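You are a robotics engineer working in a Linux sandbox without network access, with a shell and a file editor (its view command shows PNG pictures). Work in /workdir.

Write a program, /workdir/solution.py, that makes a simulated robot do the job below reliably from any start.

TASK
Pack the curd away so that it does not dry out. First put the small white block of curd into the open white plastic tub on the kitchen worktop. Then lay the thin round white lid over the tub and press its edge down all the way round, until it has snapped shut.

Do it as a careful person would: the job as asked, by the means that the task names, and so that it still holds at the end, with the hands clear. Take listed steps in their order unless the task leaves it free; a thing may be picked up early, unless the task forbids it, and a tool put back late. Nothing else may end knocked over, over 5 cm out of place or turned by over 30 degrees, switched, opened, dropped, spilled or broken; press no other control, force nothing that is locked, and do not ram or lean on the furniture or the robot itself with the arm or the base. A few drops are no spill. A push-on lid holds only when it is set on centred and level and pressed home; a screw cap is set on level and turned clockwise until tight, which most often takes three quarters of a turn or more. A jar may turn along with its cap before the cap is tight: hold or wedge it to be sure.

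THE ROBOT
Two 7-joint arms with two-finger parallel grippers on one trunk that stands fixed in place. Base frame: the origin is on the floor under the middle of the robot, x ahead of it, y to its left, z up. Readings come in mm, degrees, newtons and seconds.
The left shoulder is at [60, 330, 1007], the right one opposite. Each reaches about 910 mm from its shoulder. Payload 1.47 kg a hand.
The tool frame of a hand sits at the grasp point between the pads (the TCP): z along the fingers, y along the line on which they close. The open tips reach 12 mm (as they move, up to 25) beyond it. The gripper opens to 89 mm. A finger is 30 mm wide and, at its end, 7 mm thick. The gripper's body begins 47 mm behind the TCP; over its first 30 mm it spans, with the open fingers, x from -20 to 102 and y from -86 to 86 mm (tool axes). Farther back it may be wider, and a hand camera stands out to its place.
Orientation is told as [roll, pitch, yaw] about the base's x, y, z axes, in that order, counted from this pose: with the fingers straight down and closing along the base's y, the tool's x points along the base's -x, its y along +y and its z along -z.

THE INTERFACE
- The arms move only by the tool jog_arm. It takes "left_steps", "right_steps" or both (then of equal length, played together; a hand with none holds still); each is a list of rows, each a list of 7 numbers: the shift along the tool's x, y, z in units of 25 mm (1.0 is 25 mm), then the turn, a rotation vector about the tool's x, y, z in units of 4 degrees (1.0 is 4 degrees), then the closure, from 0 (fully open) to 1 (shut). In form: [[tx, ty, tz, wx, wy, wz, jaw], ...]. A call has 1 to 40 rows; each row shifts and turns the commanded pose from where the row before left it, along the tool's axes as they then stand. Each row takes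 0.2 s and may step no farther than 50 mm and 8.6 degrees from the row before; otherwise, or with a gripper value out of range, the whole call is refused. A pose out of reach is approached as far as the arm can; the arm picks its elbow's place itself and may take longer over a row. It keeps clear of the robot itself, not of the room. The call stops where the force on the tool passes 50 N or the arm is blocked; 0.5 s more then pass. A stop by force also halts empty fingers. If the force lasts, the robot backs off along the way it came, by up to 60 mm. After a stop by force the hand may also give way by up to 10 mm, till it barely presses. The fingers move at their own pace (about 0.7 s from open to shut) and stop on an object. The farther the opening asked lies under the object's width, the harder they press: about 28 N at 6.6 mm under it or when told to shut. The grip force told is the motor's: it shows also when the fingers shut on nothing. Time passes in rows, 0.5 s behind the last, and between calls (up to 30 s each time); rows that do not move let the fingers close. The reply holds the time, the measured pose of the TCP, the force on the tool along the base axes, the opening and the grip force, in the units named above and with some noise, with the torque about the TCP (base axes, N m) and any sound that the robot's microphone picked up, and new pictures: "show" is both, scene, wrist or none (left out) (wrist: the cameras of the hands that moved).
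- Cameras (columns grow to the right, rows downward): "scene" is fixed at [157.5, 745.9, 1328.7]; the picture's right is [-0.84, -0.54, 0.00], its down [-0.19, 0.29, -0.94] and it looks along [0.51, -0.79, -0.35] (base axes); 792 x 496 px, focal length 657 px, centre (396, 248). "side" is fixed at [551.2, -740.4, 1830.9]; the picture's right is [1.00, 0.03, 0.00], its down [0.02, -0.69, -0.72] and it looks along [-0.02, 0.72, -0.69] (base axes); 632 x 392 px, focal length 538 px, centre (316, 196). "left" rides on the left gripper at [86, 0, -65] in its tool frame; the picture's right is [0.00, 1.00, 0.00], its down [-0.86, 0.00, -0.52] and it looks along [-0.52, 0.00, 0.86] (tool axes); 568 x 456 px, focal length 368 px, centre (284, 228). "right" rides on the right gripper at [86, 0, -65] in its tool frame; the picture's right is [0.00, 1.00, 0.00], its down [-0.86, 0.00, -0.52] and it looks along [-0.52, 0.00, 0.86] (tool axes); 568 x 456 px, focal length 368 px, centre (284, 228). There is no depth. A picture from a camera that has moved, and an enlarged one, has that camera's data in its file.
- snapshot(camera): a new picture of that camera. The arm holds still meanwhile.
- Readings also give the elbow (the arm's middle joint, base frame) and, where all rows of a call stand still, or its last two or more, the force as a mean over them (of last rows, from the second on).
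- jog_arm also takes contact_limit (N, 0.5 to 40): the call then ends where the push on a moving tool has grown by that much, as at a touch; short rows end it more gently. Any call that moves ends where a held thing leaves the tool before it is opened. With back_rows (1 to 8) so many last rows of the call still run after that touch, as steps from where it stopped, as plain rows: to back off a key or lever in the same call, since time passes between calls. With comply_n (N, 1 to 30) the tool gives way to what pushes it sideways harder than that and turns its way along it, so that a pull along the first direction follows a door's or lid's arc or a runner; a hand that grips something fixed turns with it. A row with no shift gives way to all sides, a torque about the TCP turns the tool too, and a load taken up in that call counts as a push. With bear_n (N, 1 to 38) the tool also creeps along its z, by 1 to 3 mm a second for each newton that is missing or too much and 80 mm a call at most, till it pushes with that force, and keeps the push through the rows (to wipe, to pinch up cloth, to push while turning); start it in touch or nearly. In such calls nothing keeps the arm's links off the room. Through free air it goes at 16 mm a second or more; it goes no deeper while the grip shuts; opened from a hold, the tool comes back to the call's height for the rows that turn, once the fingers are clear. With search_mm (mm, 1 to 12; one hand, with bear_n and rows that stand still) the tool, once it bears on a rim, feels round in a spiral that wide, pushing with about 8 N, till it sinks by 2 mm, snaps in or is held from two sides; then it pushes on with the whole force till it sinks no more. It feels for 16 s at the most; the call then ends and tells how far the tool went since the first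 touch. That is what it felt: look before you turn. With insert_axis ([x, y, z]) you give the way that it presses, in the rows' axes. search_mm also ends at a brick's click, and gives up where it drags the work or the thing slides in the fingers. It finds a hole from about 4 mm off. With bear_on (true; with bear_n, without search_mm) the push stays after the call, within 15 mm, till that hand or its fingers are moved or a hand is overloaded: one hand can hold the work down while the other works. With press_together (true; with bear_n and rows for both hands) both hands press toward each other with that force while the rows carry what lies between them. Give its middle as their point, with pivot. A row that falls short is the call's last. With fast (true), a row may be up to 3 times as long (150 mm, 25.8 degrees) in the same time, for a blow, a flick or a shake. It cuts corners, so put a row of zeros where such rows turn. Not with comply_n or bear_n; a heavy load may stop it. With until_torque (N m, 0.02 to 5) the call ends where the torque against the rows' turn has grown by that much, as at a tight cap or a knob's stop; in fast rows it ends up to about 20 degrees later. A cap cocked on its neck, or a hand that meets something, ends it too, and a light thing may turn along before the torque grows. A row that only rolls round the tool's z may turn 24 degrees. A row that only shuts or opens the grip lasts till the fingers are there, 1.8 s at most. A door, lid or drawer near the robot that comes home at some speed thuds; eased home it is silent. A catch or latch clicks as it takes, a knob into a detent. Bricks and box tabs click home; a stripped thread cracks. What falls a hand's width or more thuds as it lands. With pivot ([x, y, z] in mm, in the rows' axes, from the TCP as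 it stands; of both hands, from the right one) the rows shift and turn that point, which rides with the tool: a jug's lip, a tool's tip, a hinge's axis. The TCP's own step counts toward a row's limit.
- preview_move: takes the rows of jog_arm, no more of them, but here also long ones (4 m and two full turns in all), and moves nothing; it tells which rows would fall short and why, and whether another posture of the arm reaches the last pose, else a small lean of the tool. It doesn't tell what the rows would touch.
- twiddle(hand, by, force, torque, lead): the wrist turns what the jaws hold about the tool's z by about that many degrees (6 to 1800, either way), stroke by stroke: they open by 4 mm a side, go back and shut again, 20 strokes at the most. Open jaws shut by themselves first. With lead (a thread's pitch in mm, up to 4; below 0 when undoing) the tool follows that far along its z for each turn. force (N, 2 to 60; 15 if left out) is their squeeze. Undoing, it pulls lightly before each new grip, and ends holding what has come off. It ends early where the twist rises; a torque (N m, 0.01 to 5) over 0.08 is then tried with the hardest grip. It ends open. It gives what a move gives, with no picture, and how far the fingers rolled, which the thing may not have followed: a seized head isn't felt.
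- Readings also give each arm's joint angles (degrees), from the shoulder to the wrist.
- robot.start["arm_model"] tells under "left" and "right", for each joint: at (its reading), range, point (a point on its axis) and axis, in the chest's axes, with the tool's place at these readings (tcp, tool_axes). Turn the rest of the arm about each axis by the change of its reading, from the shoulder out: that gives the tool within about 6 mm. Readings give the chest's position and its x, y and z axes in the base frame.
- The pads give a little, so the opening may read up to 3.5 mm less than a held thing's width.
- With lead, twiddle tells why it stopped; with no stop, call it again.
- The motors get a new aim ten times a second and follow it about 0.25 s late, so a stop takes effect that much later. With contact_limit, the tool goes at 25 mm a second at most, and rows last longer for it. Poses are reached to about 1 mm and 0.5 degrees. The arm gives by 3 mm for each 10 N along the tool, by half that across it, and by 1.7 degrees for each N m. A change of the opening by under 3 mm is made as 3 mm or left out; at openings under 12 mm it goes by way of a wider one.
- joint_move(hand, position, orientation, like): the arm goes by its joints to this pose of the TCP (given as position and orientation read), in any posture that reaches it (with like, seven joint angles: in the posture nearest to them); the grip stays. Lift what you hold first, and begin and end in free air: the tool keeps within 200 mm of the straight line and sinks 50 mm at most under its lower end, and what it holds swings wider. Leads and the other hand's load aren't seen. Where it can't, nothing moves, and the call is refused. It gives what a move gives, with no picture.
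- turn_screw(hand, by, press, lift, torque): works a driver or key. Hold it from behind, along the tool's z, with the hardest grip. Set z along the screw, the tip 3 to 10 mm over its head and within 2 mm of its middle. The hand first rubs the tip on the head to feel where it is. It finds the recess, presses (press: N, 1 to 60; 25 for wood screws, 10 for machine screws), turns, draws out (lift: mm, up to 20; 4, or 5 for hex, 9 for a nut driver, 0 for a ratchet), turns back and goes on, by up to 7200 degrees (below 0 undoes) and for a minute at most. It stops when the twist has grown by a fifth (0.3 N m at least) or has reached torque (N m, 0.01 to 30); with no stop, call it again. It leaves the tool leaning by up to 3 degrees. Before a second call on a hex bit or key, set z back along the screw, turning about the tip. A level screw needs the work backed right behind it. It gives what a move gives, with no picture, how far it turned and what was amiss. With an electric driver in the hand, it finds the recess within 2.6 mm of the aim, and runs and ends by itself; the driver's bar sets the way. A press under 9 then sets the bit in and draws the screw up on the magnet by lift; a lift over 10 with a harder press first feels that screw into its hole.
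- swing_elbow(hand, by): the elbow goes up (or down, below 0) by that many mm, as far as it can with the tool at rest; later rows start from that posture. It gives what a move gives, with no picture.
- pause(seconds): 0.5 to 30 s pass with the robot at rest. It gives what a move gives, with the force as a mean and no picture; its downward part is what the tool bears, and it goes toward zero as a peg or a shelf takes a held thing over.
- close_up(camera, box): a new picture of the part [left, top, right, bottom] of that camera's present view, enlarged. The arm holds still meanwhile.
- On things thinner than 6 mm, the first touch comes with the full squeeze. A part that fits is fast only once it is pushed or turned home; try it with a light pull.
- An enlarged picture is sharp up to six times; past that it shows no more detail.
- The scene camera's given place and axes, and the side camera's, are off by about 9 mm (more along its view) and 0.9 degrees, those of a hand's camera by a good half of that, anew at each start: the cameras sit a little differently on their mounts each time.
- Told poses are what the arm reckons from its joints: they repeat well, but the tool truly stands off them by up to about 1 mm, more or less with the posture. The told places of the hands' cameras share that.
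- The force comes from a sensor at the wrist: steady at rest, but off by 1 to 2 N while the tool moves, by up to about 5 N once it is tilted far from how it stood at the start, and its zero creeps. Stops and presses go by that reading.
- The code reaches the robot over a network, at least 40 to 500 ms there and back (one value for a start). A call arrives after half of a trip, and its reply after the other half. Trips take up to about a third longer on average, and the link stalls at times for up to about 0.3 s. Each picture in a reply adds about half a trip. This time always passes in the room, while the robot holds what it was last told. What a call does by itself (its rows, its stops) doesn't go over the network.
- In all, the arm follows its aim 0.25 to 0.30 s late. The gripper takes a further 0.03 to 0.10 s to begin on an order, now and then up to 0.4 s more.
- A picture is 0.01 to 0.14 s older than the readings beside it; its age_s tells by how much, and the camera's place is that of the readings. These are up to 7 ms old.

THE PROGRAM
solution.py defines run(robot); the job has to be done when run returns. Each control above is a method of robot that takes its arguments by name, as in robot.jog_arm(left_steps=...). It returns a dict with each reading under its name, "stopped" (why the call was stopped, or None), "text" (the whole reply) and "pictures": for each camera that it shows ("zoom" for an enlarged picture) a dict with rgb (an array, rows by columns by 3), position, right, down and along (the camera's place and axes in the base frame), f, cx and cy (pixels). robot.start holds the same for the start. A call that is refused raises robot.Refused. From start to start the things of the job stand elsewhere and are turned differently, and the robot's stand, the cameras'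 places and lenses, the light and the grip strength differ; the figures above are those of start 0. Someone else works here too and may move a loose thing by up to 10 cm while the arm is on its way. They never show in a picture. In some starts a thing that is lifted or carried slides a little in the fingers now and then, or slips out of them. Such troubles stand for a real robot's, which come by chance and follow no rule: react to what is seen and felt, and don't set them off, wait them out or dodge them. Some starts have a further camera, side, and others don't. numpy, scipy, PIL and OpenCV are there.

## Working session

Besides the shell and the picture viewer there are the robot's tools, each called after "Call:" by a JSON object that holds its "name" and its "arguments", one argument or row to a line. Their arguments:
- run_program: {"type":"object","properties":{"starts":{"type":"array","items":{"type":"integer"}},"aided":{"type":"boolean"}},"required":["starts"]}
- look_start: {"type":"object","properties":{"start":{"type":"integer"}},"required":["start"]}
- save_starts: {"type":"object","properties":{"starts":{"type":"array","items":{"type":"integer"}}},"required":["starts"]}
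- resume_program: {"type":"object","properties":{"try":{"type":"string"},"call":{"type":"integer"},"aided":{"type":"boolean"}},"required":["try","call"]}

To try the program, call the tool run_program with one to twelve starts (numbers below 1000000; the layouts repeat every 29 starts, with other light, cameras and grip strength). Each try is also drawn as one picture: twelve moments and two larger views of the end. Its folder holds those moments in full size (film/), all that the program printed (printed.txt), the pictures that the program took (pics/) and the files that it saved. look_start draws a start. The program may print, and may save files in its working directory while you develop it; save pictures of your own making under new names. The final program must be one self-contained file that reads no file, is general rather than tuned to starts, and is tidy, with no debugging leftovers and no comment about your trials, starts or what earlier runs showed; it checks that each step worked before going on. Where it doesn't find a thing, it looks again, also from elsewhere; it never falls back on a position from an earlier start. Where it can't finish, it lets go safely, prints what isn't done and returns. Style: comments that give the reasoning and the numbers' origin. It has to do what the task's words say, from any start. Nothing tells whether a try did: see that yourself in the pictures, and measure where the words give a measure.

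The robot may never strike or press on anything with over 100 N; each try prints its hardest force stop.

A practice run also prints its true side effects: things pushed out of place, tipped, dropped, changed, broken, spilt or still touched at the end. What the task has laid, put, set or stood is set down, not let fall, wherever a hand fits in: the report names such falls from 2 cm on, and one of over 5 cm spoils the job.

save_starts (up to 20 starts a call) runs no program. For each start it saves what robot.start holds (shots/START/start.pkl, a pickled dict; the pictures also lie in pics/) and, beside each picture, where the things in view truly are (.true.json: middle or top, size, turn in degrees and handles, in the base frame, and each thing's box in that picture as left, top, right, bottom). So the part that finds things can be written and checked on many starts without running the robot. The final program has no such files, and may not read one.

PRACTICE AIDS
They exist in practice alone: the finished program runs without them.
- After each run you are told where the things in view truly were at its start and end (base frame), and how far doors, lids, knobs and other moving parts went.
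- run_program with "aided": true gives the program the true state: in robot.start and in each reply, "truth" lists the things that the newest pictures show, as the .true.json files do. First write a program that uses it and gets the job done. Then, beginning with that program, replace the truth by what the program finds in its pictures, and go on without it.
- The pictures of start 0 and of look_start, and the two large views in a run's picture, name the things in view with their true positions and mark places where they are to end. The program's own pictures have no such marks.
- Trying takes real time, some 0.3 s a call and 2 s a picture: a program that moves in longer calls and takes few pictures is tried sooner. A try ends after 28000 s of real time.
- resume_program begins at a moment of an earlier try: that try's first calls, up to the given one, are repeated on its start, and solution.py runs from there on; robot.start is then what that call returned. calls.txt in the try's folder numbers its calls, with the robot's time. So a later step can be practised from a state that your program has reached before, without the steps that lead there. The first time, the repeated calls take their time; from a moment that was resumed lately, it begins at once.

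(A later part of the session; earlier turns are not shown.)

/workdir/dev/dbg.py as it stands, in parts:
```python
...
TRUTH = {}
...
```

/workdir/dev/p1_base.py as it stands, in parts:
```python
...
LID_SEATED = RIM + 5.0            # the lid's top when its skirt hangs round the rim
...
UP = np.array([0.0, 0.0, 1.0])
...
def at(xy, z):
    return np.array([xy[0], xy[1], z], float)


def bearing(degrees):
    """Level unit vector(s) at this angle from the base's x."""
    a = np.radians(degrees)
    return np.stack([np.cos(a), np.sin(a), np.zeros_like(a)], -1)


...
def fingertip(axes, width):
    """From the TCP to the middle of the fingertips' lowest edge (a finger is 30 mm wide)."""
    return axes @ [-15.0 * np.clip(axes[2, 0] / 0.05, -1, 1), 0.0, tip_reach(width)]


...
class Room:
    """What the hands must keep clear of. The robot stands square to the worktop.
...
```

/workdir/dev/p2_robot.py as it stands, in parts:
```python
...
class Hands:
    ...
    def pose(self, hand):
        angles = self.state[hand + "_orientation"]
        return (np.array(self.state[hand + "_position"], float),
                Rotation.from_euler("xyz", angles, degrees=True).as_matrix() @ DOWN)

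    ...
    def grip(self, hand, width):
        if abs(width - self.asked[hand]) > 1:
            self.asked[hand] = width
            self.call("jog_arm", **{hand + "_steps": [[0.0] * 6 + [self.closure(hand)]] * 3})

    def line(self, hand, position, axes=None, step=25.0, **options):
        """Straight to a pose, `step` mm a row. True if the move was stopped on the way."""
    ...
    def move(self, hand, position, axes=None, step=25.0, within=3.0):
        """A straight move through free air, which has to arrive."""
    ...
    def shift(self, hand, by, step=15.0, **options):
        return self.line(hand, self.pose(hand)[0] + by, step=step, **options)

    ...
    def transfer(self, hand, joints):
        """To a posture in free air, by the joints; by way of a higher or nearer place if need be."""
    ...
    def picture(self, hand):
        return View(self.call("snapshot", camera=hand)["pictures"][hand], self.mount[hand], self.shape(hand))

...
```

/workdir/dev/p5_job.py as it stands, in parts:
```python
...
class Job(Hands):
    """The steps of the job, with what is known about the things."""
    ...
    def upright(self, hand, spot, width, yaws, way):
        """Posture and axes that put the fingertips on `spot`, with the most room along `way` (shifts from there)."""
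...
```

```bash
cd /workdir/dev; cat p5_job.py
```

```text
# ---------------------------------------------------------------- the job

class Job(Hands):
    """The steps of the job, with what is known about the things."""

    def __init__(self, robot):
        super().__init__(robot)
        self.lid = self.curd = None    # where they last lay on the worktop
        self.taken_at = {}             # the pose in which a hand took what it holds

    # ---- finding things

    def survey(self):
        """Find the furniture and the things, and correct the cameras' mounts."""
        views = {}
        for hand in ("right", "left"):    # high over the worktop's front, the camera straight down
            position = np.array([590.0, 190.0 * SIDE[hand], 1130.0])
            self.transfer(hand, self.arms[hand].postures(position, downward(180, -CAMERA_TILT))[0])
            views[hand] = self.picture(hand)
        self.map_room(views)
        middle = np.array([self.room.edge + 150, 0.0])
        tub, lid = (max((find_ring(view, radius, z, middle, 450) for view in views.values()),
                        key=lambda ring: ring.share) for radius, z in ((TUB_R, RIM), (LID_R, TOP + LID_H)))
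        self.room.tub = tub.centre if tub.share > 0.33 else None    # first guesses: each gets a closer look
        self.lid = lid.centre if lid.share > 0.33 else None
        curd = find_curd(views["left"], self.room, self.lid)
        self.curd = None if curd is None else curd[0]
        self.calibrate("right", self.locate_lid, LID_R, TOP + LID_H)
        self.calibrate("left", self.locate_tub, TUB_R, RIM)
        self.map_room({hand: view.remounted(self.mount[hand]) for hand, view in views.items()})

    def map_room(self, views):
        edges = [find_edge(view, 545.0, 120.0, view.position[1] + np.arange(-200, 200, 4.0))
                 for view in views.values()]
        edges = [edge for edge in edges if edge is not None]
        if not edges:
            raise Failed("the worktop's edge is not to be seen")
        edge, tub = float(np.mean(edges)), self.room.tub
        crate = find_crate(views["left"], edge)
        self.room = Room(edge, crate, find_seam(views.values(), edge, crate))
        self.room.tub = tub

    def calibrate(self, hand, locate, radius, z):
        """Fit the camera's mount to four views of one circle; again if the thing moved between them."""
        for _ in range(3):
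            rings = [locate(hand)]
            centre = at(rings[0].centre, z)
            for swing, slant in ((-50, 8), (50, 8), (0, 22)):
                rings.append(find_ring(self.look(hand, centre, 280.0, swing, slant), radius, z, centre, 25))
            if min(ring.share for ring in rings) > 0.6:
                mount, misfit = fit_mount(rings)
                if misfit < 0.9:
                    self.mount[hand] = mount
                    return
        raise Failed(f"the {hand} camera's views do not agree")

    def locate(self, hand, what, last, z, find):
        """Look at a thing where it last was, else search the worktop; ends with the camera over it.

        `find(view)` gives the thing's place and a description of it, or None.
        """
        if not self.holds(OTHER[hand]):
            self.park(OTHER[hand])
        room = self.room
        ys = np.arange(room.end + 160, room.crate, 170.0)[::-SIDE[hand]]
        places = [((room.edge + x, y), 380.0 - (z - TOP) / 2) for x in (140, 260) for y in ys]
        if last is not None:
            places = [(last, 280.0), (last, 380.0)] + places
        for place, height in places:
            try:
                for _ in range(3):
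                    found = find(self.look(hand, at(place, z), height))
                    if found is None:
                        break
                    if distance(found[0], place) < 30 and height == 280.0:
                        return found[1]
                    place, height = found[0], 280.0
            except OutOfReach:
                continue
        raise Failed(f"the {what} is not to be found")

    def locate_tub(self, hand="left"):
        """The rim of the open tub."""
        def find(view):
            ring = find_ring(view, TUB_R, RIM, view.on_plane(view.centre, RIM), 260)
            if ring.share > 0.3 and is_covered(view, ring.centre):    # that is the lid, held up
                ring = find_ring(view, TUB_R, RIM, ring.centre, 260, beyond=40)
            return (ring.centre, ring) if ring.share > 0.55 and not is_covered(view, ring.centre) else None
        ring = self.locate(hand, "tub", self.room.tub, RIM, find)
        self.room.tub = ring.centre
        return ring

    def locate_lid(self, hand="right"):
        """The lid on the worktop."""
        def find(view):
            ring = find_ring(view, LID_R, TOP + LID_H, view.on_plane(view.centre, TOP), 260)
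            return (ring.centre, ring) if ring.share > 0.55 else None
        ring = self.locate(hand, "lid", self.lid, TOP + LID_H, find)
        self.lid = ring.centre
        return ring

    def locate_curd(self, hand):
        """Notes the curd's place and gives its turn and outline."""
        def find(view):
            found = find_curd(view, self.room, self.lid)
            return None if found is None else (found[0], found)
        self.curd, yaw, _, outline = self.locate(hand, "curd", self.curd, TOP + CURD_H / 2, find)
        return yaw, outline

    def lid_on_tub(self):
        """The lid's middle if it lies on the tub, else None. The tub is then found by its foot, from aslant."""
        self.park("right")
        place = self.room.tub
        for _ in range(3):
            lid = find_ring(self.look("left", at(place, RIM)), LID_R, LID_SEATED, place, 130)
            log('on tub', lid.centre - self.room.tub, lid.share, lid.scale, is_covered(lid.view, lid.centre))
            if lid.share < 0.5 or not is_covered(lid.view, lid.centre):
                return None
            if distance(lid.centre, place) < 15:
                break
            place = lid.centre
        for swing in (0, 40, -40):
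            foot = find_ring(self.look("left", at(lid.centre, RIM - 40), 300.0, swing, 36), TUB_FOOT_R, TOP, lid.centre, 70)
            log('foot', foot.centre, foot.share, 'lid', lid.centre)
            if foot.share > 0.22:
                self.room.tub = foot.centre
                return lid.centre
        raise Failed("the tub is not to be seen under the lid")

    # ---- the curd

    def plan_grasp(self, hand, yaw):
        """Opening, posture before the grasp, grasp pose and the lift after it; None if no grasp fits.

        Best is an upright hand square to the curd's faces with room all round; in a corner the
        hand may lean, stand a little askew and open less.
        """
        options = []
        for lean, sideways, quarter, askew, spare in itertools.product(
                range(-40, 41, 8), (0, -10, 10), range(4), (0, -12, 12, -24, 24), (14.0, 9.0)):
            axes = downward(yaw + 90 * quarter + askew, lean, sideways)
            opening = min(CURD_W + 0.45 * abs(askew) + 2 * spare, OPEN)
            grasp = at(self.curd, TOP + CURD_H / 2) - axes[:, 2] * (tip_reach(46) + CURD_H / 2 - OVERLAP)
            balls = placed(hand_balls(44), grasp, axes)
            grasp += max(TOP + 4 - (balls[:, 2] - balls[:, 3]).min(), 0) * axes[:, 2] / axes[2, 2]
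            gap = self.room.clearance(placed(hand_balls(opening), grasp, axes), worktop=False)
            if gap > 3:
                options.append((0.5 * abs(lean) + abs(sideways) + 0.4 * abs(askew) - spare, gap, opening, grasp, axes))
        best = None
        for cost, gap, opening, grasp, axes in sorted(options, key=lambda o: o[0] - min(o[1], 15)):
            if best is not None and cost - min(gap, 15) > best[0]:
                break
            shape = hand_balls(opening)
            before = self.posture(hand, grasp - 70 * axes[:, 2], axes, 4.0, shape)
            gap = -1 if before is None else self.sweep(hand, before, [grasp], shape, worktop=False)
            if gap < 3:
                continue
            start = self.arms[hand].solve(grasp, axes, before)
            shape = np.vstack([hand_balls(46), self.holding_curd(grasp, axes)])
            for back in (0, 50, 100):
                lift = (CARRY - TOP) * UP - back * bearing(self.azimuth(hand, grasp))
                least = min(gap, self.sweep(hand, start, [grasp + 15 * UP, grasp + lift], shape, worktop=False))
                total = cost - min(least, 15) + back / 50 + self.strain(hand, start)
                if least > 3 and (best is None or total < best[0]):
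                    best = total, opening, before, grasp, axes, lift
        return None if best is None else best[1:]

    def holding_curd(self, position, axes):
        """The curd as balls in the frame of a tool that has this pose."""
        centre = axes.T @ (at(self.curd, TOP + CURD_H / 2) - position)
        across = np.cross(axes.T @ UP, [0, 1, 0])
        return np.array([[*(centre + a * across + [0, b, 0]), CURD_H / 2] for a in (-8, 8) for b in (-8, 8)])

    def strain(self, hand, joints):
        """A cost for postures near a joint's end or at full stretch, where the arm would swing its elbow about."""
        arm = self.arms[hand]
        spare = min((joints - arm.low).min(), (arm.high - joints).min())
        return 0.5 * max(20 - spare, 0) + 0.3 * max(45 - joints[3], 0)

    def push(self, hand, centre, radius, top, pull):
        """Push a round thing by `pull` with the shut fingers, at the height of `centre`. False if they do not fit."""
        shape, way = hand_balls(0.0), pull / np.linalg.norm(pull)
        on_tub = centre[2] > RIM - 30
        for lean, quarter, sideways in itertools.product((0, 12, -12, 24, -24, 36, -36, 48, -48), range(4), (0, 1)):
            yaw = np.degrees(np.arctan2(way[1], way[0])) + 90 * quarter
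            axes = downward(yaw, 0, lean) if sideways else downward(yaw, lean)
            # The leading corner of the fingertips goes to that height, and the hand back until it just touches.
            tips = placed(shape[shape[:, 2] > tip_reach(0.0) - 5], 0, axes)
            touch = centre - tips[(tips[:, :3] @ way).argmax(), 2] * UP
            balls = placed(shape, touch - at(centre, 0), axes)
            balls = balls[balls[:, 2] - balls[:, 3] < top]
            along, across = balls[:, :3] @ way, balls[:, :3] @ np.cross(UP, way)
            inside = (balls[:, 3] + radius) ** 2 - across ** 2
            if not (inside > 0).any() or abs(tips[:, :3].mean(0) @ np.cross(UP, way)) > 20:
                continue
            touch = touch - way * (along + np.sqrt(np.abs(inside)))[inside > 0].max()
            behind, end = touch - 8 * way, touch + pull
            what = dict(worktop=False, tub=not on_tub)
            if min(self.room.clearance(placed(shape, p, axes), **what) for p in (behind, end)) < 4:
                continue
            above = self.posture(hand, behind + 45 * UP, axes, 4.0, shape)
            if above is None or self.sweep(hand, above, [behind, end, end + 50 * UP], shape, **what) < 4:
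                continue
            self.grip(hand, 0.0)
            self.transfer(hand, above)
            if not self.line(hand, behind, axes, step=3.0, contact_limit=3.0):
                self.line(hand, end, axes, step=3.0, contact_limit=5.0)
                self.shift(hand, -6 * way)
            self.shift(hand, 50 * UP)
            return True
        return False

    def rake_curd(self, hand):
        """Push the curd into the open: the shut fingers fit where the open ones do not."""
        room, start = self.room, at(self.curd, TOP + CURD_H / 2 + 2)

        def space(point):
            gap = min(room.clearance(np.array([[*point, CURD_R]]), worktop=False), point[0] - room.edge - 25)
            return gap if self.lid is None else min(gap, distance(point, self.lid) - LID_R - CURD_R)

        def merit(pull):
            far = max(distance(start + pull, self.arms[hand].points[1]) - 650, 0)
            return min(space(start + pull), 70) - 0.3 * far - 0.05 * np.linalg.norm(pull)

        pulls = [length * bearing(a) for a in range(0, 360, 15) for length in (50, 90, 130)]
        for pull in sorted(pulls, key=merit, reverse=True):
            free = min(space(start + part * pull) for part in np.linspace(0, 1, 8)) > min(space(start) - 3, 5)
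            if free and merit(pull) > merit(0 * UP) + 5 and self.push(hand, start, CURD_R, TOP + CURD_H, pull):
                self.curd = (start + pull)[:2]
                return
        raise Failed("the curd lies where neither a grasp nor a push fits")

    def squeeze_curd(self, hand, width):
        """Grip a curd of this width with about 4 N: it weighs 1.3 N and dents from 7 N on.

        Small steps in touch make the force leap, so each try is one move from clear of it.
        """
        asked = width - 4.5 * CURD_GIVE
        while asked > 26:
            self.grip(hand, asked + 17)
            self.grip(hand, asked)
            force = np.mean([self.call("pause", seconds=0.5)[hand + "_finger_force"] for _ in range(3)])
            log('squeeze', width, asked, force)
            if force > 3.0:
                return
            asked -= CURD_GIVE * min(4.2 - force, 3.0)
        raise Failed("the fingers closed on nothing")

    def take_curd(self, hand):
        for _ in range(5):
            yaw, outline = self.locate_curd(hand)
            plan = self.plan_grasp(hand, yaw)
            if plan is not None:
                break
            self.rake_curd(hand)
        else:
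            raise Failed("the curd does not come out into the open")
        opening, before, grasp, axes, lift = plan
        self.grip(hand, opening)
        self.transfer(hand, before)
        self.move(hand, grasp - 48 * axes[:, 2], axes)
        seen = find_curd(self.picture(hand), self.room, self.lid)    # a last look, the fingertips just above it
        if seen is None or distance(seen[0], self.curd) > 8:
            self.curd = self.curd if seen is None else seen[0]
            raise Failed("the curd is no longer where it was")
        if self.line(hand, grasp, axes, step=3.0, contact_limit=3.0):
            raise Failed("the fingers met something beside the curd")
        self.squeeze_curd(hand, np.ptp(outline @ axes[:2, 1]))
        self.load[hand], self.taken_at[hand] = self.holding_curd(*self.pose(hand)), self.pose(hand)
        self.move(hand, grasp + 15 * UP, step=5.0)
        self.move(hand, grasp + lift, step=15.0)

    def plan_drop(self, hand):
        """Posture over the tub and pose inside it, for the least fall with the curd about level."""
        now = self.pose(hand)[1]
        held_yaw = np.degrees(np.arctan2(-now[0, 1], now[1, 1]))
        held_lean = np.degrees(np.arcsin(now[:, 2] @ bearing(held_yaw)))
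        curd = self.load[hand]
        shape = np.vstack([hand_balls(self.width(hand) + 9), curd])
        options = []
        for lean, aside in itertools.product(range(-32, 33, 4), (-16, -8, 0, 8, 16)):
            axes = downward(0, lean)
            balls = placed(curd, 0, axes)
            position = at([aside, 0] - balls[:, :2].mean(0), RIM + 60)
            while wall_gap(placed(shape, position - UP, axes)) > 2 and position[2] > TOP + 40:
                position -= UP
            fall = position[2] + (balls[:, 2] - balls[:, 3]).min() - TUB_FLOOR
            for change in range(-180, 180, 20):
                cost = fall + 0.3 * abs(lean - held_lean) + 0.02 * abs(change) + 0.05 * abs(aside)
                options.append((cost, fall, held_yaw + change, lean, position))
        best = None
        for cost, fall, yaw, lean, position in sorted(options, key=lambda option: option[0]):
            if best is not None and cost > best[0] or fall > 75:
                continue
            axes, inside = downward(yaw, lean), at(self.room.tub, 0) + turn(UP * yaw) @ position
            over = self.posture(hand, inside + (CARRY - TUB_FLOOR - fall) * UP, axes, 8.0, shape)
            if over is not None and self.sweep(hand, over, [inside], shape, tub=False) > 6:
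                cost += self.strain(hand, over)
                if best is None or cost < best[0]:
                    best = cost, over, inside, axes
        if best is None:
            raise Failed("the tub stands where the hand does not fit")
        return best[1:]

    def lower_curd(self, hand):
        over, inside, axes = self.plan_drop(hand)
        self.transfer(hand, over)
        height = self.pose(hand)[0][2]
        # Look for the rim once with the curd just above it, and again before letting go.
        for z, step in ((height - 22, 10.0), (inside[2] + 35, 5.0)):
            if self.line(hand, at(inside, z), axes, step, contact_limit=3.0):
                raise Failed("the curd met something or slipped on its way into the tub")
            ring = find_ring(self.picture(hand), TUB_R, RIM, self.room.tub, 15)
            log('rim', ring.centre - self.room.tub, ring.share, ring.scale)
            if ring.share < 0.25 or distance(ring.centre, self.room.tub) > 7:
                raise Failed("the tub is no longer where it was")
        self.line(hand, inside, axes, step=4.0, contact_limit=3.0)
        # The hand is too wide to reach the floor: opened step by step, it lets the curd slide down the pads.
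        width = self.width(hand)
        for wider in (2.0, 5.5, 9.0):
            self.grip(hand, width + wider)
        self.load[hand] = np.zeros((0, 4))
        self.move(hand, at(inside, height), step=15.0)

    def pack_curd(self):
        """One try at the first step. True once the curd is seen in the tub."""
        ring = self.locate_tub()
        if not self.holds("left"):
            log('relief', floor_relief(ring.view, ring.centre), is_covered(ring.view, ring.centre))
            if floor_relief(ring.view, ring.centre) > 0.02 and self.taken_at:
                return True
            self.take_curd("left")
        self.lower_curd("left")
        return False

    # ---- the lid

    def upright(self, hand, spot, width, yaws, way):
        """Posture and axes that put the fingertips on `spot`, with the most room along `way` (shifts from there)."""
        best, shape = None, hand_balls(width)
        for lean, yaw in itertools.product((8, -8, 16, -16, 24, -24, 32, -32, 40, -40), yaws):
            if best is not None and 0.5 * abs(lean) - 20 > best[0]:
                break
            axes = downward(yaw, lean)
            position = spot - fingertip(axes, width)
            joints = self.posture(hand, position + way[0], axes, 4.0, shape)
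            if joints is None:
                continue
            gap = self.sweep(hand, joints, [position + shift for shift in way[1:]], shape, worktop=False,
                             tub=spot[2] < RIM - 30)
            cost = 0.5 * abs(lean) - min(gap, 20) + self.strain(hand, joints)
            if gap > 3 and (best is None or cost < best[0]):
                best = cost, joints, axes
        if best is None:
            raise Failed(f"the {hand} hand does not fit at {np.round(spot[:2])}")
        return best[1:]

    def draw_lid_to_edge(self):
        """Slide the lid under two fingertips until about 40 mm of it stand over the worktop's edge."""
        room = self.room
        for _ in range(6):
            view = self.locate_lid("right").view
            edge = find_edge(view, room.edge, 25.0, self.lid[1] + np.r_[-150:-80:2.0, 80:150:2.0])
            self.edge_at_lid = room.edge if edge is None or abs(edge - room.edge) > 8 else edge
            apart = max(room.tub[1] - self.lid[1], 0)
            clear = distance(at((self.edge_at_lid + 35, self.lid[1]), 0), room.tub) > LID_R + TUB_R + 20
            if clear and self.lid[0] < self.edge_at_lid + 40:
                return
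            # Aimed 26 mm inside the edge, since the fingers slip a little on the lid; clear of the tub.
            goal = np.array([self.edge_at_lid + 26, self.lid[1]])
            while distance(goal, room.tub) < LID_R + TUB_R + 35:
                goal[1] -= 5
            least = min(distance(self.lid, room.tub) - 2, LID_R + TUB_R + 5)
            for swerve in (0, 15, 30, 45, 60, 75, 90):
                pull = turn(UP * swerve) @ at(goal - self.lid, 0)
                if min(distance(self.lid + part * pull[:2], room.tub) for part in np.linspace(0, 1, 12)) > least:
                    break
            spot = at(self.lid, TOP + LID_H)
            joints, axes = self.upright("right", spot, 40.0, range(0, 360, 30), [50 * UP, 0 * UP, pull, pull + 50 * UP])
            self.grip("right", 40.0)
            self.transfer("right", joints)
            touch = spot - fingertip(axes, 40.0)
            self.move("right", touch + 10 * UP, axes)
            self.line("right", touch - 8 * UP, axes, step=2.0, contact_limit=3.0)
            if abs(self.pose("right")[0][2] - touch[2]) < 5:    # else the fingers are not on the lid
                self.shift("right", pull, step=5.0, bear_n=5.0)
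            self.shift("right", 55 * UP)
        raise Failed("the lid does not come to the worktop's edge")

    def pinch_lid(self):
        """Take the overhanging part between level fingers and lift it."""
        best, shape = None, hand_balls(35.0)
        for heading in range(-40, 41, 5):
            axes = level(heading)
            pinch = at(self.lid, TOP + LID_H / 2) - axes @ PINCHED
            joints = self.posture("right", pinch - 50 * axes[:, 2], axes, 5.0, shape)
            if joints is None:
                continue
            below = shape[(shape @ np.r_[axes[2], 0]) < 0]
            gap = min(self.sweep("right", joints, [pinch, pinch + (CARRY - TOP) * UP], shape, worktop=False),
                      self.room.clearance(placed(below, pinch, axes)))
            cost = 0.2 * abs(heading) - min(gap, 15) + self.strain("right", joints)
            if gap > 3 and (best is None or cost < best[0]):
                best = cost, joints, pinch, axes
        if best is None:
            raise Failed("the lid lies where no pinch fits")
        _, joints, pinch, axes = best
        self.grip("right", 35.0)
        self.transfer("right", joints)
        if self.line("right", pinch, axes, step=5.0, contact_limit=5.0):
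            raise Failed("the fingers met something before the lid")
        self.move("right", pinch, axes, within=1.2)
        self.grip("right", 0.0)
        self.load["right"], self.taken_at["right"] = lid_balls(PINCHED), (pinch, axes)
        self.check_lid_held()
        self.move("right", pinch + 25 * UP, axes, step=6.0)
        # On the way up it comes in over the worktop, where it would land if it slipped.
        inward = max((d for d in (0, 30, 60) if d == 0 or self.room.clearance(
            placed(self.shape("right"), pinch + d * axes[:, 2] + (RIM - TOP) * UP, axes)) > 15))
        self.move("right", pinch + inward * axes[:, 2] + (CARRY - TOP) * UP, axes, step=15.0)

    def check_lid_held(self):
        if not 5 < self.width("right") < 14:
            raise Failed("the lid is not between the fingers")

    def watch_lid(self):
        """The held lid's middle in the tool frame, from the left camera, which also checks that the tub stayed."""
        self.check_lid_held()
        position, axes = self.pose("right")
        view = self.picture("left")
        middle = position + axes @ PINCHED - 3 * UP    # it sags
        lid = find_ring(view, LID_R, middle[2] + LID_H / 2, middle, 50)
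        tub = find_ring(view, TUB_R, RIM, self.room.tub, 120, beyond=25)
        log('watch', lid.centre - middle[:2], lid.share, lid.scale, 'tub', tub.centre - self.room.tub, tub.share)
        if lid.share < 0.5:
            raise Failed("the lid is not to be seen in the fingers")
        if tub.share > 0.25 and distance(tub.centre, lid.centre) > 20 and distance(tub.centre, self.room.tub) > 10:
            self.room.tub = tub.centre
            raise Failed("the tub is no longer where it was")
        return axes.T @ (at(lid.centre, middle[2] + 3) - position)

    def lay_lid(self):
        """Hook the lid's far edge over the rim, let go and draw the fingers out."""
        hand = "right"
        heading = self.plan_laying()
        axes, ahead = level(heading), bearing(heading)
        beyond = at(self.room.tub, 0) + OVERSHOOT * ahead
        self.move(hand, at(beyond, CARRY + LID_H / 2) - axes @ PINCHED, axes, step=15.0)
        held = self.watch_lid()
        axes = level(heading, DIP)
        laid = at(beyond - axes @ held, LAID)
        self.move(hand, laid + 12 * UP, axes, step=6.0, within=1.5)
        self.move(hand, laid, axes, step=3.0, within=1.5)
        self.watch_lid()
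        # Drawn back against the rim, the far skirt centres the light tub under the lid.
        self.move(hand, laid - (OVERSHOOT + 1) * ahead, axes, step=2.0)
        self.grip(hand, 16.0)
        self.load[hand] = np.zeros((0, 4))
        self.shift(hand, -24 * ahead, step=2.0)
        self.shift(hand, -40 * ahead + 30 * UP)

    def plan_laying(self):
        """The heading from which the level hand best reaches the tub."""
        arm, best = self.arms["right"], None
        start, now = self.pose("right")
        for heading in range(-40, 61, 5):
            axes = level(heading)
            over = at(self.room.tub, CARRY + LID_H / 2) - axes @ PINCHED
            joints, gap = self.joints("right"), np.inf
            for part in np.linspace(0, 1, 10)[1:]:
                joints = arm.solve(start + part * (over - start), now @ turn(part * turn_between(now, axes)), joints)
                if joints is None:
                    break
                gap = min(gap, self.gap("right", joints, tub=False))
            if joints is None:
                continue
            gap = min(gap, self.sweep("right", joints, [at(over, LAID), at(over, LAID) - 70 * axes[:, 2]], tub=False))
            cost = 0.1 * np.linalg.norm(turn_between(now, axes)) - min(gap, 25) + self.strain("right", joints)
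            if gap > 5 and (best is None or cost < best[0]):
                best = cost, heading
        if best is None:
            raise Failed("the tub stands where the lid cannot be brought")
        return best[1]

    def press(self, offset, yaw, force):
        """Press straight down with both open fingertips, `offset` from the lid's middle toward `yaw`.

        Gives the height of the lid there.
        """
        hand = "left"
        spot = at(self.room.tub, LID_SEATED) + offset * bearing(yaw)
        joints, axes = self.upright(hand, spot, OPEN, (yaw, yaw + 180), [30 * UP, -8 * UP])
        self.transfer(hand, joints)
        touch = spot - fingertip(axes, OPEN)
        self.move(hand, touch + 12 * UP, axes)
        lid = find_ring(self.picture(hand), LID_R, LID_SEATED, self.room.tub, 15)
        log('press', lid.centre - self.room.tub, lid.share, lid.scale)
        if lid.share < 0.25 or distance(lid.centre, self.room.tub) > 7:
            raise Failed("the lid is no longer where it was")
        met = self.line(hand, touch - 26 * UP, axes, step=1.0, contact_limit=force)
        height = self.pose(hand)[0][2] + fingertip(axes, OPEN)[2]
        self.move(hand, touch + 30 * UP, axes, step=12.0, within=12.0)
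        if not met:
            raise Failed("the lid gave way under the fingers")
        return height

    def press_shut(self):
        """Press across the lid till it snaps, then two points of its edge at a time, all the way round."""
        yaw = self.azimuth("left", self.room.tub)
        for force in (26.0, 34.0):
            if not self.snapped:
                log('height', self.press(0.0, yaw, force), self.snapped)
        # Fingers 89 mm apart and 40 mm from the middle stand on the lid's edge, over the tub's
        # rim, while their joint push stays within the tub's foot and cannot tip it.
        heights = [self.press(40.0, yaw + a, 26.0) for a in (-30, 0, 30, 210, 180, 150)]
        log('heights', np.round(heights, 1), self.snapped)
        return self.snapped and np.ptp(heights) < 4

    def close_tub(self):
        """One try at the second step, from whatever state the lid is in. True once it is shut."""
        if self.holds("right"):
            self.draw_lid_aside()
            self.locate_tub()
            self.lay_lid()
        lid = self.lid_on_tub()
        if lid is None:
            self.locate_tub()
            self.draw_lid_to_edge()
            self.locate_tub()
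            self.pinch_lid()
            self.lay_lid()
            return False
        off = at(self.room.tub - lid, 0)
        if np.linalg.norm(off) > 3.5:
            self.push("left", at(lid, RIM - 1), LID_R, LID_SEATED + 3, off * (1 + 1.0 / np.linalg.norm(off)))
            return False
        self.room.tub = lid
        return self.press_shut()

    def draw_lid_aside(self):
        """Take the held lid out of the camera's view of the tub, toward where it was picked up."""
        position, axes = self.pose("right")
        way = at(self.lid - (position + axes @ PINCHED)[:2], 0) + [60, 0, 0]
        self.move("right", position + way * min(1, 170 / np.linalg.norm(way)), step=15.0)

    # ---- the whole

    def until_done(self, step, tries):
        """Repeat a step, each time from a fresh look, until it says that it is done."""
        trouble = "it did not come right"
        for _ in range(tries):
            try:
                if step():
                    return
            except Failed as failed:
                trouble = str(failed)
                print(f"Trying again: {trouble}.")
                log('FAILED', trouble)
                for hand in SIDE:
                    self.back_off(hand)
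        raise Failed(trouble)


def run(robot):
    job = Job(robot)
    job.survey()
    job.until_done(job.pack_curd, 8)
    job.until_done(job.close_tub, 10)
    for hand in SIDE:
        job.park(hand)
```

```bash
cd /workdir/dev; cat dbg.py e17.py lg.sh b.sh mk.sh tl.py ed.py; ls ../runs | tail -10
```

```text
# ---- development logging (not part of the final program)
import pickle, json, sys, time as _time
LOG = open('log.txt', 'w')
TRUTH = {}
def log(*a):
    print(*a, file=LOG, flush=True)
def _f(v): return ','.join('%.1f' % x for x in v)
_call = Hands.call
_N = [0]
def _logged(self, control, **a):
    _N[0] += 1
    try:
        r = _call(self, control, **a)
    except self.robot.Refused as e:
        log(_N[0], control, 'REFUSED', str(e)[:300]); _N[0] -= 1; raise
    for t in r.get('truth', []): TRUTH[t['name']] = t
    hs = [h for h in SIDE if a.get('hand') == h or a.get('camera') == h or h + '_steps' in a]
    who = '>'.join(reversed([f for f in [sys._getframe(k).f_code.co_name for k in (1, 2, 3)] if f not in ('jog',)]))
    tr = ' | '.join('%s %s t%s y%s' % (t['name'][-3:], _f(t['centre']), t['tilt'], t['yaw']) for t in r.get('truth', []) if t['name'] in ('curd block', 'cream tub', 'cream tub cap'))
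    r0, r = r, {**self.state, 'stopped': None, **r}
    for h in hs:
        log(_N[0], who, h[0], 't%.0f' % r['time'], 'p', _f(r[h + '_position']), 'o', _f(r[h + '_orientation']), 'F', _f(r[h + '_contact_force']), 'w', r[h + '_gripper_width'], 'ff', r[h + '_finger_force'], 'STOP' if r['stopped'] else '', '|', tr)
        if control == 'joint_move':
            log('     q', _f(r[h + '_joint angles']), 'dq %.1f' % np.abs(np.array(r[h + '_joint angles']) - a['like']).max())
    ex = [l for l in r['text'].split('\n') if not l.startswith(('left_', 'right_', 'time', 'chest', 'truth')) and 'joints allow' not in l and 'as much as was asked' not in l and l.strip()]
    if ex and control != 'snapshot': log('   >>', [e[:200] for e in ex])
    if control == 'snapshot':
        h = a['camera']
        pickle.dump(dict(picture=r['pictures'][h], hand=h, shape=self.shape(h), room=(self.room.edge,self.room.crate,self.room.end,self.room.tub), lid=self.lid, curd=self.curd, mount=self.mount.get(h), truth=dict(TRUTH), who=who, pose=self.pose(h) if h in SIDE else None), open('v%03d.pkl' % _N[0], 'wb'))
    return r0
Hands.call = _logged
def run(robot):
    j = Job(robot); h = 'left'
    j.room = Room(524, 472, 200)
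    j.picture(h)
    def st(tag):
        c, t = TRUTH['cream tub cap'], TRUTH['cream tub']
        print(tag, np.round(j.pose(h)[0], 1), j.state['left_contact_force'], c['centre'], c['tilt'], t['centre'][:2], t['tilt'], j.snapped)
    c = np.array(TRUTH['cream tub cap']['centre']); j.room.tub = np.array(TRUTH['cream tub']['centre'][:2])
    A = downward(90)
    spot = at(c, LID_SEATED); touch = spot - fingertip(A, OPEN)
    j.transfer(h, j.posture(h, touch + 30 * UP, A, 4.0))
    j.move(h, touch + 14 * UP, A); st('0')
    j.line(h, touch - 10 * UP, A, step=1.0, contact_limit=2.0); st('touch')
    for d in (0, 2, 2, 2, -2, -2, -2, -2, -2, -2):
        j.shift(h, np.array([d + 0.01, 0, 0.]), step=0.5, bear_n=2.5); st(d)
    j.shift(h, -20 * UP, step=1.0, contact_limit=26.); st('press')
    j.shift(h, 40 * UP)
#!/bin/bash
# lg.sh RUNGLOB from to [drop: ock|tub|cap regex]
cd /workdir/runs/; d=$(ls -d $1 | tail -1)
grep -v '^     q' $d/log.txt | awk -v a=$2 -v b=$3 '{if($1+0>0)n=$1+0; if(n>=a&&n<=b)print}' | sed -E "s/<module>>//; s/run>//; s/\| (${4:-xxx}) [^|]*//g; s/,891.0 t0 y[-0-9.]*//; s/ y[-0-9.]+( |$)/ /g; s/\.0\b//g; s/move>line/mv/" | cut -c1-200
#!/bin/bash
cd /workdir/dev; ./mk.sh p1_base.py p2_robot.py p3_vision.py p4_find.py p5_job.py dbg.py "$@"
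#!/bin/bash
cd /workdir/dev; cat "$@" > ../solution.py; python3 -m py_compile ../solution.py
import pickle,glob,sys,time
src=''.join(open('/workdir/dev/'+f).read() for f in ('p1_base.py','p2_robot.py','p3_vision.py','p4_find.py','p5_job.py'))
exec(src)
def load(d): return [pickle.load(open(f,'rb')) for f in sorted(glob.glob('/workdir/runs/%s/v*.pkl'%d))]
def vw(v,mount=None): return View(v['picture'],v['mount'] if mount is None else mount,v['shape'])
def rm(v):
    r=Room(v['room'][0],v['room'][1],v['room'][2]+615); r.tub=v['room'][3]; return r
np.set_printoptions(precision=2,suppress=True,linewidth=200)
class Fake:
    Refused=KeyError
    def __init__(s,n): s.start=pickle.load(open('/workdir/shots/%d/start.pkl'%n,'rb'))
def sub(f, a, b, n=1):
    s=open(f).read(); assert s.count(a)>=1, (f,a); open(f,'w').write(s.replace(a,b) if n==0 else s.replace(a,b,n))
def between(f, a, b, new):
    s=open(f).read(); i=s.index(a); j=s.index(b,i+1) if b else len(s); open(f,'w').write(s[:i]+new+s[j:])
021_start7
022_start6
023_start6
024_start6
025_start6
026_start6
027_start0
027_start12
027_start6
028_start6
```

```bash
cd /workdir/dev; grep -n "lay_lid" ../runs/027_start12/log.txt | head -3; ./lg.sh '027_start12' 66 95 'ock'
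```

```text
113:85 lay_lid>move>line r t144 p 588.2,122.1,991.9 o 89.6,0.1,-89.7 F 1.0,0.0,-0.7 w 9.7 ff 27.9  | ock 678.0,137.0,854.0 t0 y117.0 | tub 670.0,122.0,891.0 t0 y115.0 | cap 675.0,123.0,991.0 t1 y179.0
114:86 lay_lid>watch_lid>picture l t144 p 631.2,136.3,1131.7 o -0.1,31.1,161.1 F 1.0,0.5,1.3 w 88.4 ff 0.1  | ock 678.0,137.0,854.0 t0 y117.0 | tub 670.0,122.0,891.0 t0 y115.0 | cap 675.0,123.0,991.0 t1 y179.0
116:87 lay_lid>move>line r t146 p 590.1,120.8,987.3 o 82.1,-0.2,-90.2 F 1.1,-0.1,-0.9 w 9.7 ff 27.9  | ock 678.0,137.0,854.0 t0 y117.0 | tub 670.0,122.0,891.0 t0 y115.0 | cap 676.0,121.0,975.0 t8 y179.0
66 draw_lid_to_edge>mv r t105 p 640.7,-100.8,875.1 o -0.1,-7.9,0 F 0,-0.1,0.3 w 39.6 ff 0.1  | tub 670,122 | cap 630,-100,835 t0 
67 close_tub>draw_lid_to_edge>line r t107 p 640.6,-100.4,865.4 o 0,-7.9,0 F 0,0,0.9 w 39.6 ff 0.4 STOP | tub 670,122 | cap 630,-100,835 t0 
68 draw_lid_to_edge>shift>line r t111 p 563.9,-100,865.2 o 0.1,-8.5,-0.1 F 2.4,-0.2,7.1 w 40 ff 0.5  | tub 670,122 | cap 563,-98,835 t0 
69 draw_lid_to_edge>shift>line r t112 p 562,-100.6,915.2 o 0.1,-8.2,0 F 0,0.1,0 w 39.6 ff 0  | tub 670,122 | cap 562,-98,835 t0 
70 locate>look>transfer r t116 p 592.4,-115.9,1019.6 o -0.1,31.4,-158.2 F 1,-0.3,-0.9 w 39.6 ff 0  | tub 670,122 | cap 562,-98,835 t0 
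71 locate>look>grip r t118 p 592.2,-115.7,1019.3 o -0.1,31.4,-158.1 F 0.8,-0.3,-1.1 w 88.9 ff 0  | tub 670,122 | cap 562,-98,835 t0 
72 locate>look>picture r t118 p 592.2,-115.7,1019.3 o -0.1,31.4,-158.1 F 0.8,-0.3,-1.1 w 88.9 ff 0  | tub 670,122 | cap 562,-98,835 t0 
73 locate>look>transfer r t119 p 524.4,-115.3,1019.8 o -0.1,31.5,-155.4 F 0.8,-0.3,-0.8 w 88.9 ff 0  | tub 670,122 | cap 562,-98,835 t0 
74 locate>look>picture r t119 p 524.4,-115.3,1019.8 o -0.1,31.5,-155.4 F 0.8,-0.3,-0.8 w 88.9 ff 0  | tub 670,122 | cap 562,-98,835 t0 
75 locate>park>transfer r t122 p 400.3,-450.8,1190 o 0.1,20.1,-179.9 F 0.2,-0.4,0 w 88.9 ff 0  | tub 670,122
76 locate>look>transfer l t124 p 631.1,136.3,1131.7 o -0.1,31.1,161.1 F 1.3,0.3,1.4 w 88.4 ff 0  | tub 670,122 | cap 562,-98,835 t0 
77 locate>look>picture l t124 p 631.1,136.3,1131.7 o -0.1,31.1,161.1 F 1.3,0.3,1.4 w 88.4 ff 0  | tub 670,122 | cap 562,-98,835 t0 
78 close_tub>pinch_lid>grip r t126 p 400.1,-450.4,1189.9 o 0.2,20,-179.8 F 0.3,-0.3,0.1 w 35.6 ff 0.2  | tub 670,122 | cap 562,-98,835 t0 
79 close_tub>pinch_lid>transfer r t130 p 425.3,-98.8,834.7 o 90.1,0,-90 F 1.3,-0.1,-0.9 w 35.6 ff 0.1  | tub 670,122 | cap 562,-98,835 t0 
80 close_tub>pinch_lid>line r t133 p 476.3,-99.3,834.4 o 90.1,0,-90.1 F 1.3,-0.2,-0.8 w 35.6 ff 0  | tub 670,122 | cap 562,-98,835 t0 
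81 pinch_lid>mv r t134 p 474.9,-98.9,835.7 o 90.1,0,-90.1 F 1,-0.1,-1 w 35.6 ff 0  | tub 670,122 | cap 562,-98,835 t0 
82 close_tub>pinch_lid>grip r t135 p 475.2,-98.9,835.4 o 89.8,0.2,-90.1 F 1.2,0,-0.4 w 9.7 ff 28.3  | tub 670,122 | cap 562,-98,835 t0 
83 pinch_lid>mv r t137 p 475.3,-98.3,859.8 o 90.1,-0.1,-90 F 1.3,0,-1 w 9.7 ff 27.6  | tub 670,122 | cap 563,-98,860 t0 
84 pinch_lid>mv r t140 p 535.8,-98.2,992 o 90.1,-0.1,-90 F 1.3,0.1,-0.9 w 9.7 ff 27.6  | tub 670,122 | cap 623,-98,992 t0 
85 lay_lid>mv r t144 p 588.2,122.1,991.9 o 89.6,0.1,-89.7 F 1,0,-0.7 w 9.7 ff 27.9  | tub 670,122 | cap 675,123,991 t1 
86 lay_lid>watch_lid>picture l t144 p 631.2,136.3,1131.7 o -0.1,31.1,161.1 F 1,0.5,1.3 w 88.4 ff 0.1  | tub 670,122 | cap 675,123,991 t1 
watch [-0.15946455  1.1202803 ] 0.8916666666666667 0.9941681847446797 tub [14.31555546  8.98591213] 0.3333333333333333
87 lay_lid>mv r t146 p 590.1,120.8,987.3 o 82.1,-0.2,-90.2 F 1.1,-0.1,-0.9 w 9.7 ff 27.9  | tub 670,122 | cap 676,121,975 t8 
88 lay_lid>mv r t148 p 590,120.7,974.1 o 82,0.4,-89.7 F 1.3,-0.3,-0.6 w 9.7 ff 28.2  | tub 670,122 | cap 676,122,962 t8 
89 lay_lid>watch_lid>picture l t148 p 631.1,136.3,1131.7 o -0.1,31.1,161.1 F 0.7,0.2,1.3 w 88.4 ff 0  | tub 670,122 | cap 676,122,962 t8 
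watch [-1.96281911  1.0242328 ] 0.9333333333333333 0.987413421056515 tub [11.42669815 -0.22433608] 0.31666666666666665
90 lay_lid>mv r t150 p 583.5,120.6,975.8 o 82.1,-0.3,-90.1 F 1.3,0.3,-1.1 w 9.7 ff 28.4  | tub 669,121 | cap 670,121,964 t8 
91 close_tub>lay_lid>grip r t151 p 583.5,120.5,975.8 o 82.1,-0.3,-90.1 F 1.1,-0.1,-1.1 w 15.6 ff 0.1  | tub 669,121 | cap 670,121,960 t8 
92 lay_lid>shift>line r t154 p 558.9,120.9,975.2 o 82.1,-0.3,-90.1 F 1,-0.1,-0.8 w 15.6 ff 0  | tub 669,121 | cap 669,121,952 t0 
93 lay_lid>shift>line r t156 p 519.2,120.3,1004.7 o 82.1,-0.3,-90.1 F 1.1,0.1,-0.8 w 15.6 ff 0.1  | tub 669,121 | cap 669,121,952 t0 
94 lid_on_tub>park>transfer r t159 p 399.4,-449.9,1189.9 o -0.1,20.2,-180 F 0.3,0.2,-0.2 w 15.6 ff 0.1  | tub 669,121 | cap 669,121,952 t0 
95 lid_on_tub>look>transfer l t161 p 631.4,134.6,1131.6 o -0.1,31,161.1 F 1,0.3,1.7 w 88.4 ff 0  | tub 669,121 | cap 669,121,952 t0 
```

```bash
cd /workdir/dev; ./lg.sh '027_start6' 74 100 'ock'; ./lg.sh '028_start6' 0 100 'ock' | tail -32
```

```text
74 locate>look>transfer r t117 p 524.4,-116,1019.3 o -0.1,31.5,-155.5 F 0.7,-0.3,-0.1 w 88.8 ff 0  | tub 686,129 | cap 562,-100,835 t0 
75 locate>look>picture r t117 p 524.4,-116,1019.3 o -0.1,31.5,-155.5 F 0.7,-0.3,-0.1 w 88.8 ff 0  | tub 686,129 | cap 562,-100,835 t0 
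76 locate>park>transfer r t120 p 400.1,-450.1,1190.5 o 0.1,20.2,-179.9 F 0.9,-0.1,-0.1 w 88.8 ff 0  | tub 686,129
77 locate>look>transfer l t122 p 648.1,141.6,1132.7 o 0.1,31,162.4 F -0.8,0.5,3.5 w 88.8 ff 0  | tub 686,129 | cap 562,-100,835 t0 
78 locate>look>picture l t122 p 648.1,141.6,1132.7 o 0.1,31,162.4 F -0.8,0.5,3.5 w 88.8 ff 0  | tub 686,129 | cap 562,-100,835 t0 
79 close_tub>pinch_lid>grip r t124 p 399.9,-450,1189.5 o 0.1,20.1,-179.9 F 0.6,-0.1,-0.2 w 34.8 ff 0.1  | tub 686,129 | cap 562,-100,835 t0 
80 close_tub>pinch_lid>transfer r t127 p 425.8,-99.9,834.4 o 90.2,0.1,-90 F 0.5,-0.1,-0.5 w 34.8 ff 0  | tub 686,129 | cap 562,-100,835 t0 
81 close_tub>pinch_lid>line r t130 p 476.7,-100.6,834.6 o 89.8,-0.1,-90 F 0.4,-0.1,-0.3 w 34.8 ff 0  | tub 686,129 | cap 562,-100,835 t0 
82 pinch_lid>mv r t131 p 476.6,-100.3,834.5 o 89.8,-0.1,-90 F 0.3,-0.3,-0.1 w 34.8 ff 0.2  | tub 686,129 | cap 562,-100,835 t0 
83 close_tub>pinch_lid>grip r t133 p 476.2,-99.4,834.7 o 89.8,-0.1,-90 F 0.5,-0.2,-0.3 w 9.7 ff 22.4  | tub 686,129 | cap 562,-100,835 t1 
84 pinch_lid>mv r t134 p 476.5,-100.6,859.7 o 90.2,0,-90 F 0.5,-0.1,-0.4 w 9.7 ff 21.7  | tub 686,129 | cap 562,-101,861 t1 
85 pinch_lid>mv r t137 p 536.2,-101.4,991.9 o 90.2,0,-90 F 0.3,-0.2,-0.4 w 9.7 ff 21.7  | tub 686,129 | cap 622,-102,993 t1 
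86 lay_lid>mv r t141 p 604.8,128.1,992.5 o 89.8,-0.1,-90 F 0.5,-0.3,-0.3 w 9.7 ff 22  | tub 686,129 | cap 690,127,993 t0 
87 lay_lid>watch_lid>picture l t141 p 647.9,141.3,1132.5 o 0.1,31,162.4 F -0.5,0.3,3.6 w 88.8 ff 0.1  | tub 686,129 | cap 690,127,993 t0 
watch [-1.31909413 -1.48888757] 0.95 0.9986469238359434 tub [16.99210046 -3.6797996 ] 0.325
88 lay_lid>mv r t143 p 607.6,129.5,987.3 o 82.2,0.2,-90.2 F 0.4,-0.1,-0.3 w 9.7 ff 21.9  | tub 686,129 | cap 692,128,976 t7 
89 lay_lid>mv r t144 p 607.7,129.2,974.5 o 81.7,0,-89.7 F 0.5,-0.2,-0.2 w 9.7 ff 21.4  | tub 686,129 | cap 692,129,963 t8 
90 lay_lid>watch_lid>picture l t144 p 647.9,141.2,1132.5 o 0.1,31,162.4 F -0.7,0.3,3.5 w 88.8 ff 0  | tub 686,129 | cap 692,129,963 t8 
watch [-3.69091402 -1.44244789] 0.9166666666666666 0.9924702878087434 tub [10.59470889 -1.41975812] 0.4166666666666667
91 lay_lid>mv r t146 p 600.3,130,975.5 o 82.2,0.1,-90.1 F 0.8,-0.6,-0.5 w 9.7 ff 22.4  | tub 684,129 | cap 685,129,964 t7 
92 close_tub>lay_lid>grip r t148 p 600.3,130,975.5 o 82.1,0.1,-90.1 F 0.5,-0.3,-0.5 w 15.7 ff 0  | tub 684,129 | cap 686,129,960 t8 
93 lay_lid>shift>line r t151 p 575.8,129.3,975.2 o 82.2,0.1,-90.1 F 0.5,-0.1,-0.3 w 15.7 ff 0  | tub 684,129 | cap 685,129,956 t4 
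94 lay_lid>shift>line r t152 p 535.5,129.7,1005.1 o 82.1,0.1,-90.1 F 0.3,-0.2,-0.3 w 15.7 ff 0  | tub 684,129 | cap 685,129,956 t4 
95 lid_on_tub>park>transfer r t155 p 399.8,-450,1189.9 o 0.2,19.9,179.9 F 0.5,-0.2,-0.4 w 15.7 ff 0.1  | tub 684,129 | cap 685,129,956 t4 
96 lid_on_tub>look>transfer l t157 p 647.3,140,1131.4 o 0.1,31,162.4 F -0.6,0.6,3.5 w 88.8 ff 0  | tub 684,129 | cap 685,129,956 t4 
97 lid_on_tub>look>picture l t157 p 647.3,140,1131.4 o 0.1,31,162.4 F -0.6,0.6,3.5 w 88.8 ff 0  | tub 684,129 | cap 685,129,956 t4 
on tub [-1.99615794  0.47070962] 1 0.9972377351132569 True
98 lid_on_tub>look>transfer l t159 p 539.8,174.3,1050 o 0.5,67.2,162.7 F -0.8,0.4,6.6 w 88.8 ff 0.1  | tub 684,129 | cap 685,129,956 t4 
99 lid_on_tub>look>picture l t159 p 539.8,174.3,1050 o 0.5,67.2,162.7 F -0.8,0.4,6.6 w 88.8 ff 0.1  | tub 684,129 | cap 685,129,956 t4 
foot [683.9001371  127.89378858] 0.3333333333333333 lid [683.06731194 128.40865623]
100 press_shut>press>transfer l t162 p 695.6,124.2,1001 o -0.2,8,162.1 F -0.2,-0.1,1 w 88.8 ff 0.1  | tub 684,129 | cap 685,129,956 t4 
1 picture l t157 p 647,140.1,1131.6 o 0.1,31,162.4 F -0.8,0.3,3.4 w 88.8 ff 0.1  | tub 684,129 | cap 685,129,956 t4 
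2 transfer l t159 p 684.6,129.2,999.1 o 0,-0.1,90 F 0.1,-0.1,0.3 w 88.8 ff 0.1  | tub 684,129 | cap 685,129,956 t4 
3 mv l t160 p 685.3,129,982.9 o 0,-0.1,90.1 F 0.3,0.1,0.3 w 88.8 ff 0.1  | tub 684,129 | cap 685,129,956 t4 
4 line l t163 p 685.1,128.8,973.2 o 0.1,-0.1,90.1 F 0,-0.1,1.2 w 88.8 ff 0.6 STOP | tub 684,129 | cap 685,129,957 t0 
5 shift>line l t164 p 685.1,128.8,973.2 o 0,-0.1,90.1 F 0.8,-0.2,2.1 w 88.8 ff 1  | tub 684,129 | cap 685,129,957 t0 
6 shift>line l t166 p 686.9,128.6,973.1 o 0.1,-0.1,90.1 F -0.3,-0.7,1.6 w 88.8 ff 1  | tub 684,129 | cap 686,129,957 t0 
7 shift>line l t168 p 688.4,128.9,973 o 0.2,-0.1,90.1 F -0.4,0.2,2.9 w 88.8 ff 0.5  | tub 685,129 | cap 688,129,957 t0 
8 shift>line l t170 p 690.7,128.6,973 o 0.2,-0.1,90.1 F -0.8,-0.4,2.7 w 88.8 ff 1.2  | tub 685,128 | cap 689,129,957 t0 
9 shift>line l t171 p 689.8,128.7,972.7 o 0.1,-0.1,90.1 F 0.8,0.2,2.8 w 89.1 ff 0.4  | tub 685,128 | cap 689,129,957 t0 
10 shift>line l t173 p 686.8,128.9,972.6 o 0.1,-0.1,90.1 F 0.7,-0.7,2.5 w 89.1 ff 0.6  | tub 684,129 | cap 687,129,957 t0 
11 shift>line l t174 p 685.3,128.7,972.6 o 0,-0.1,90.1 F 1.3,0.2,2.6 w 89.1 ff 0.5  | tub 683,129 | cap 686,129,957 t0 
12 shift>line l t176 p 683.2,128.6,972.9 o 0.1,-0.1,90.1 F 0.3,0.4,3.1 w 89.1 ff 0.3  | tub 682,129 | cap 684,129,957 t0 
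13 shift>line l t177 p 680.8,128.7,972.8 o 0,-0.1,90.1 F 0.9,-0.4,2.8 w 89.1 ff 0.6  | tub 681,129 | cap 681,129,957 t0 
14 shift>line l t179 p 679.7,128.9,972.8 o 0,-0.1,90.1 F 0.8,0.2,2.8 w 89.1 ff 0.8  | tub 680,129 | cap 681,129,957 t0 
15 shift>line l t184 p 679.2,128.6,970.9 o 0,0.3,90.1 F -5.4,2.5,24.4 w 89.9 ff 2.2  | tub 680,129 | cap 682,129,956 t1 
16 shift>line l t185 p 679.4,128.7,992.4 o 0,0.1,90.1 F 0,-0.3,0.1 w 88.8 ff 0  | tub 681,129 | cap 683,129,956 t2 
```

```bash
cd /workdir/dev; cat > e18.py <<'EOF'
def run(robot):
    j = Job(robot); h = 'left'
    j.room = Room(524, 472, 200)
    j.picture(h)
    def st(tag):
        c, t = TRUTH['cream tub cap'], TRUTH['cream tub']
        print(tag, np.round(j.pose(h)[0], 1), j.state['left_contact_force'], c['centre'], c['tilt'], c['yaw'], t['centre'][:2], t['tilt'], t['yaw'], j.snapped)
    c = np.array(TRUTH['cream tub cap']['centre']); j.room.tub = np.array(TRUTH['cream tub']['centre'][:2])
    W = 20.0
    spot = at(c, LID_SEATED) + 48 * bearing(0)
    q, A = j.upright(h, spot, W, (0, 180), [30 * UP, -8 * UP])
    touch = spot - fingertip(A, W)
    j.grip(h, W)
    j.transfer(h, q)
    j.move(h, touch + 14 * UP, A); st('0')
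    j.line(h, touch - 10 * UP, A, step=1.0, contact_limit=2.0); st('touch'); print(j.pose(h)[0][2] + fingertip(A, W)[2])
    for d in (-2, -2, -2, -2):
        j.shift(h, np.array([d + 0.01, 0, 0.]), step=0.5, bear_n=2.5); st(d)
    j.shift(h, 40 * UP); st('up')
EOF
./b.sh e18.py
```

```text
(no output)
```

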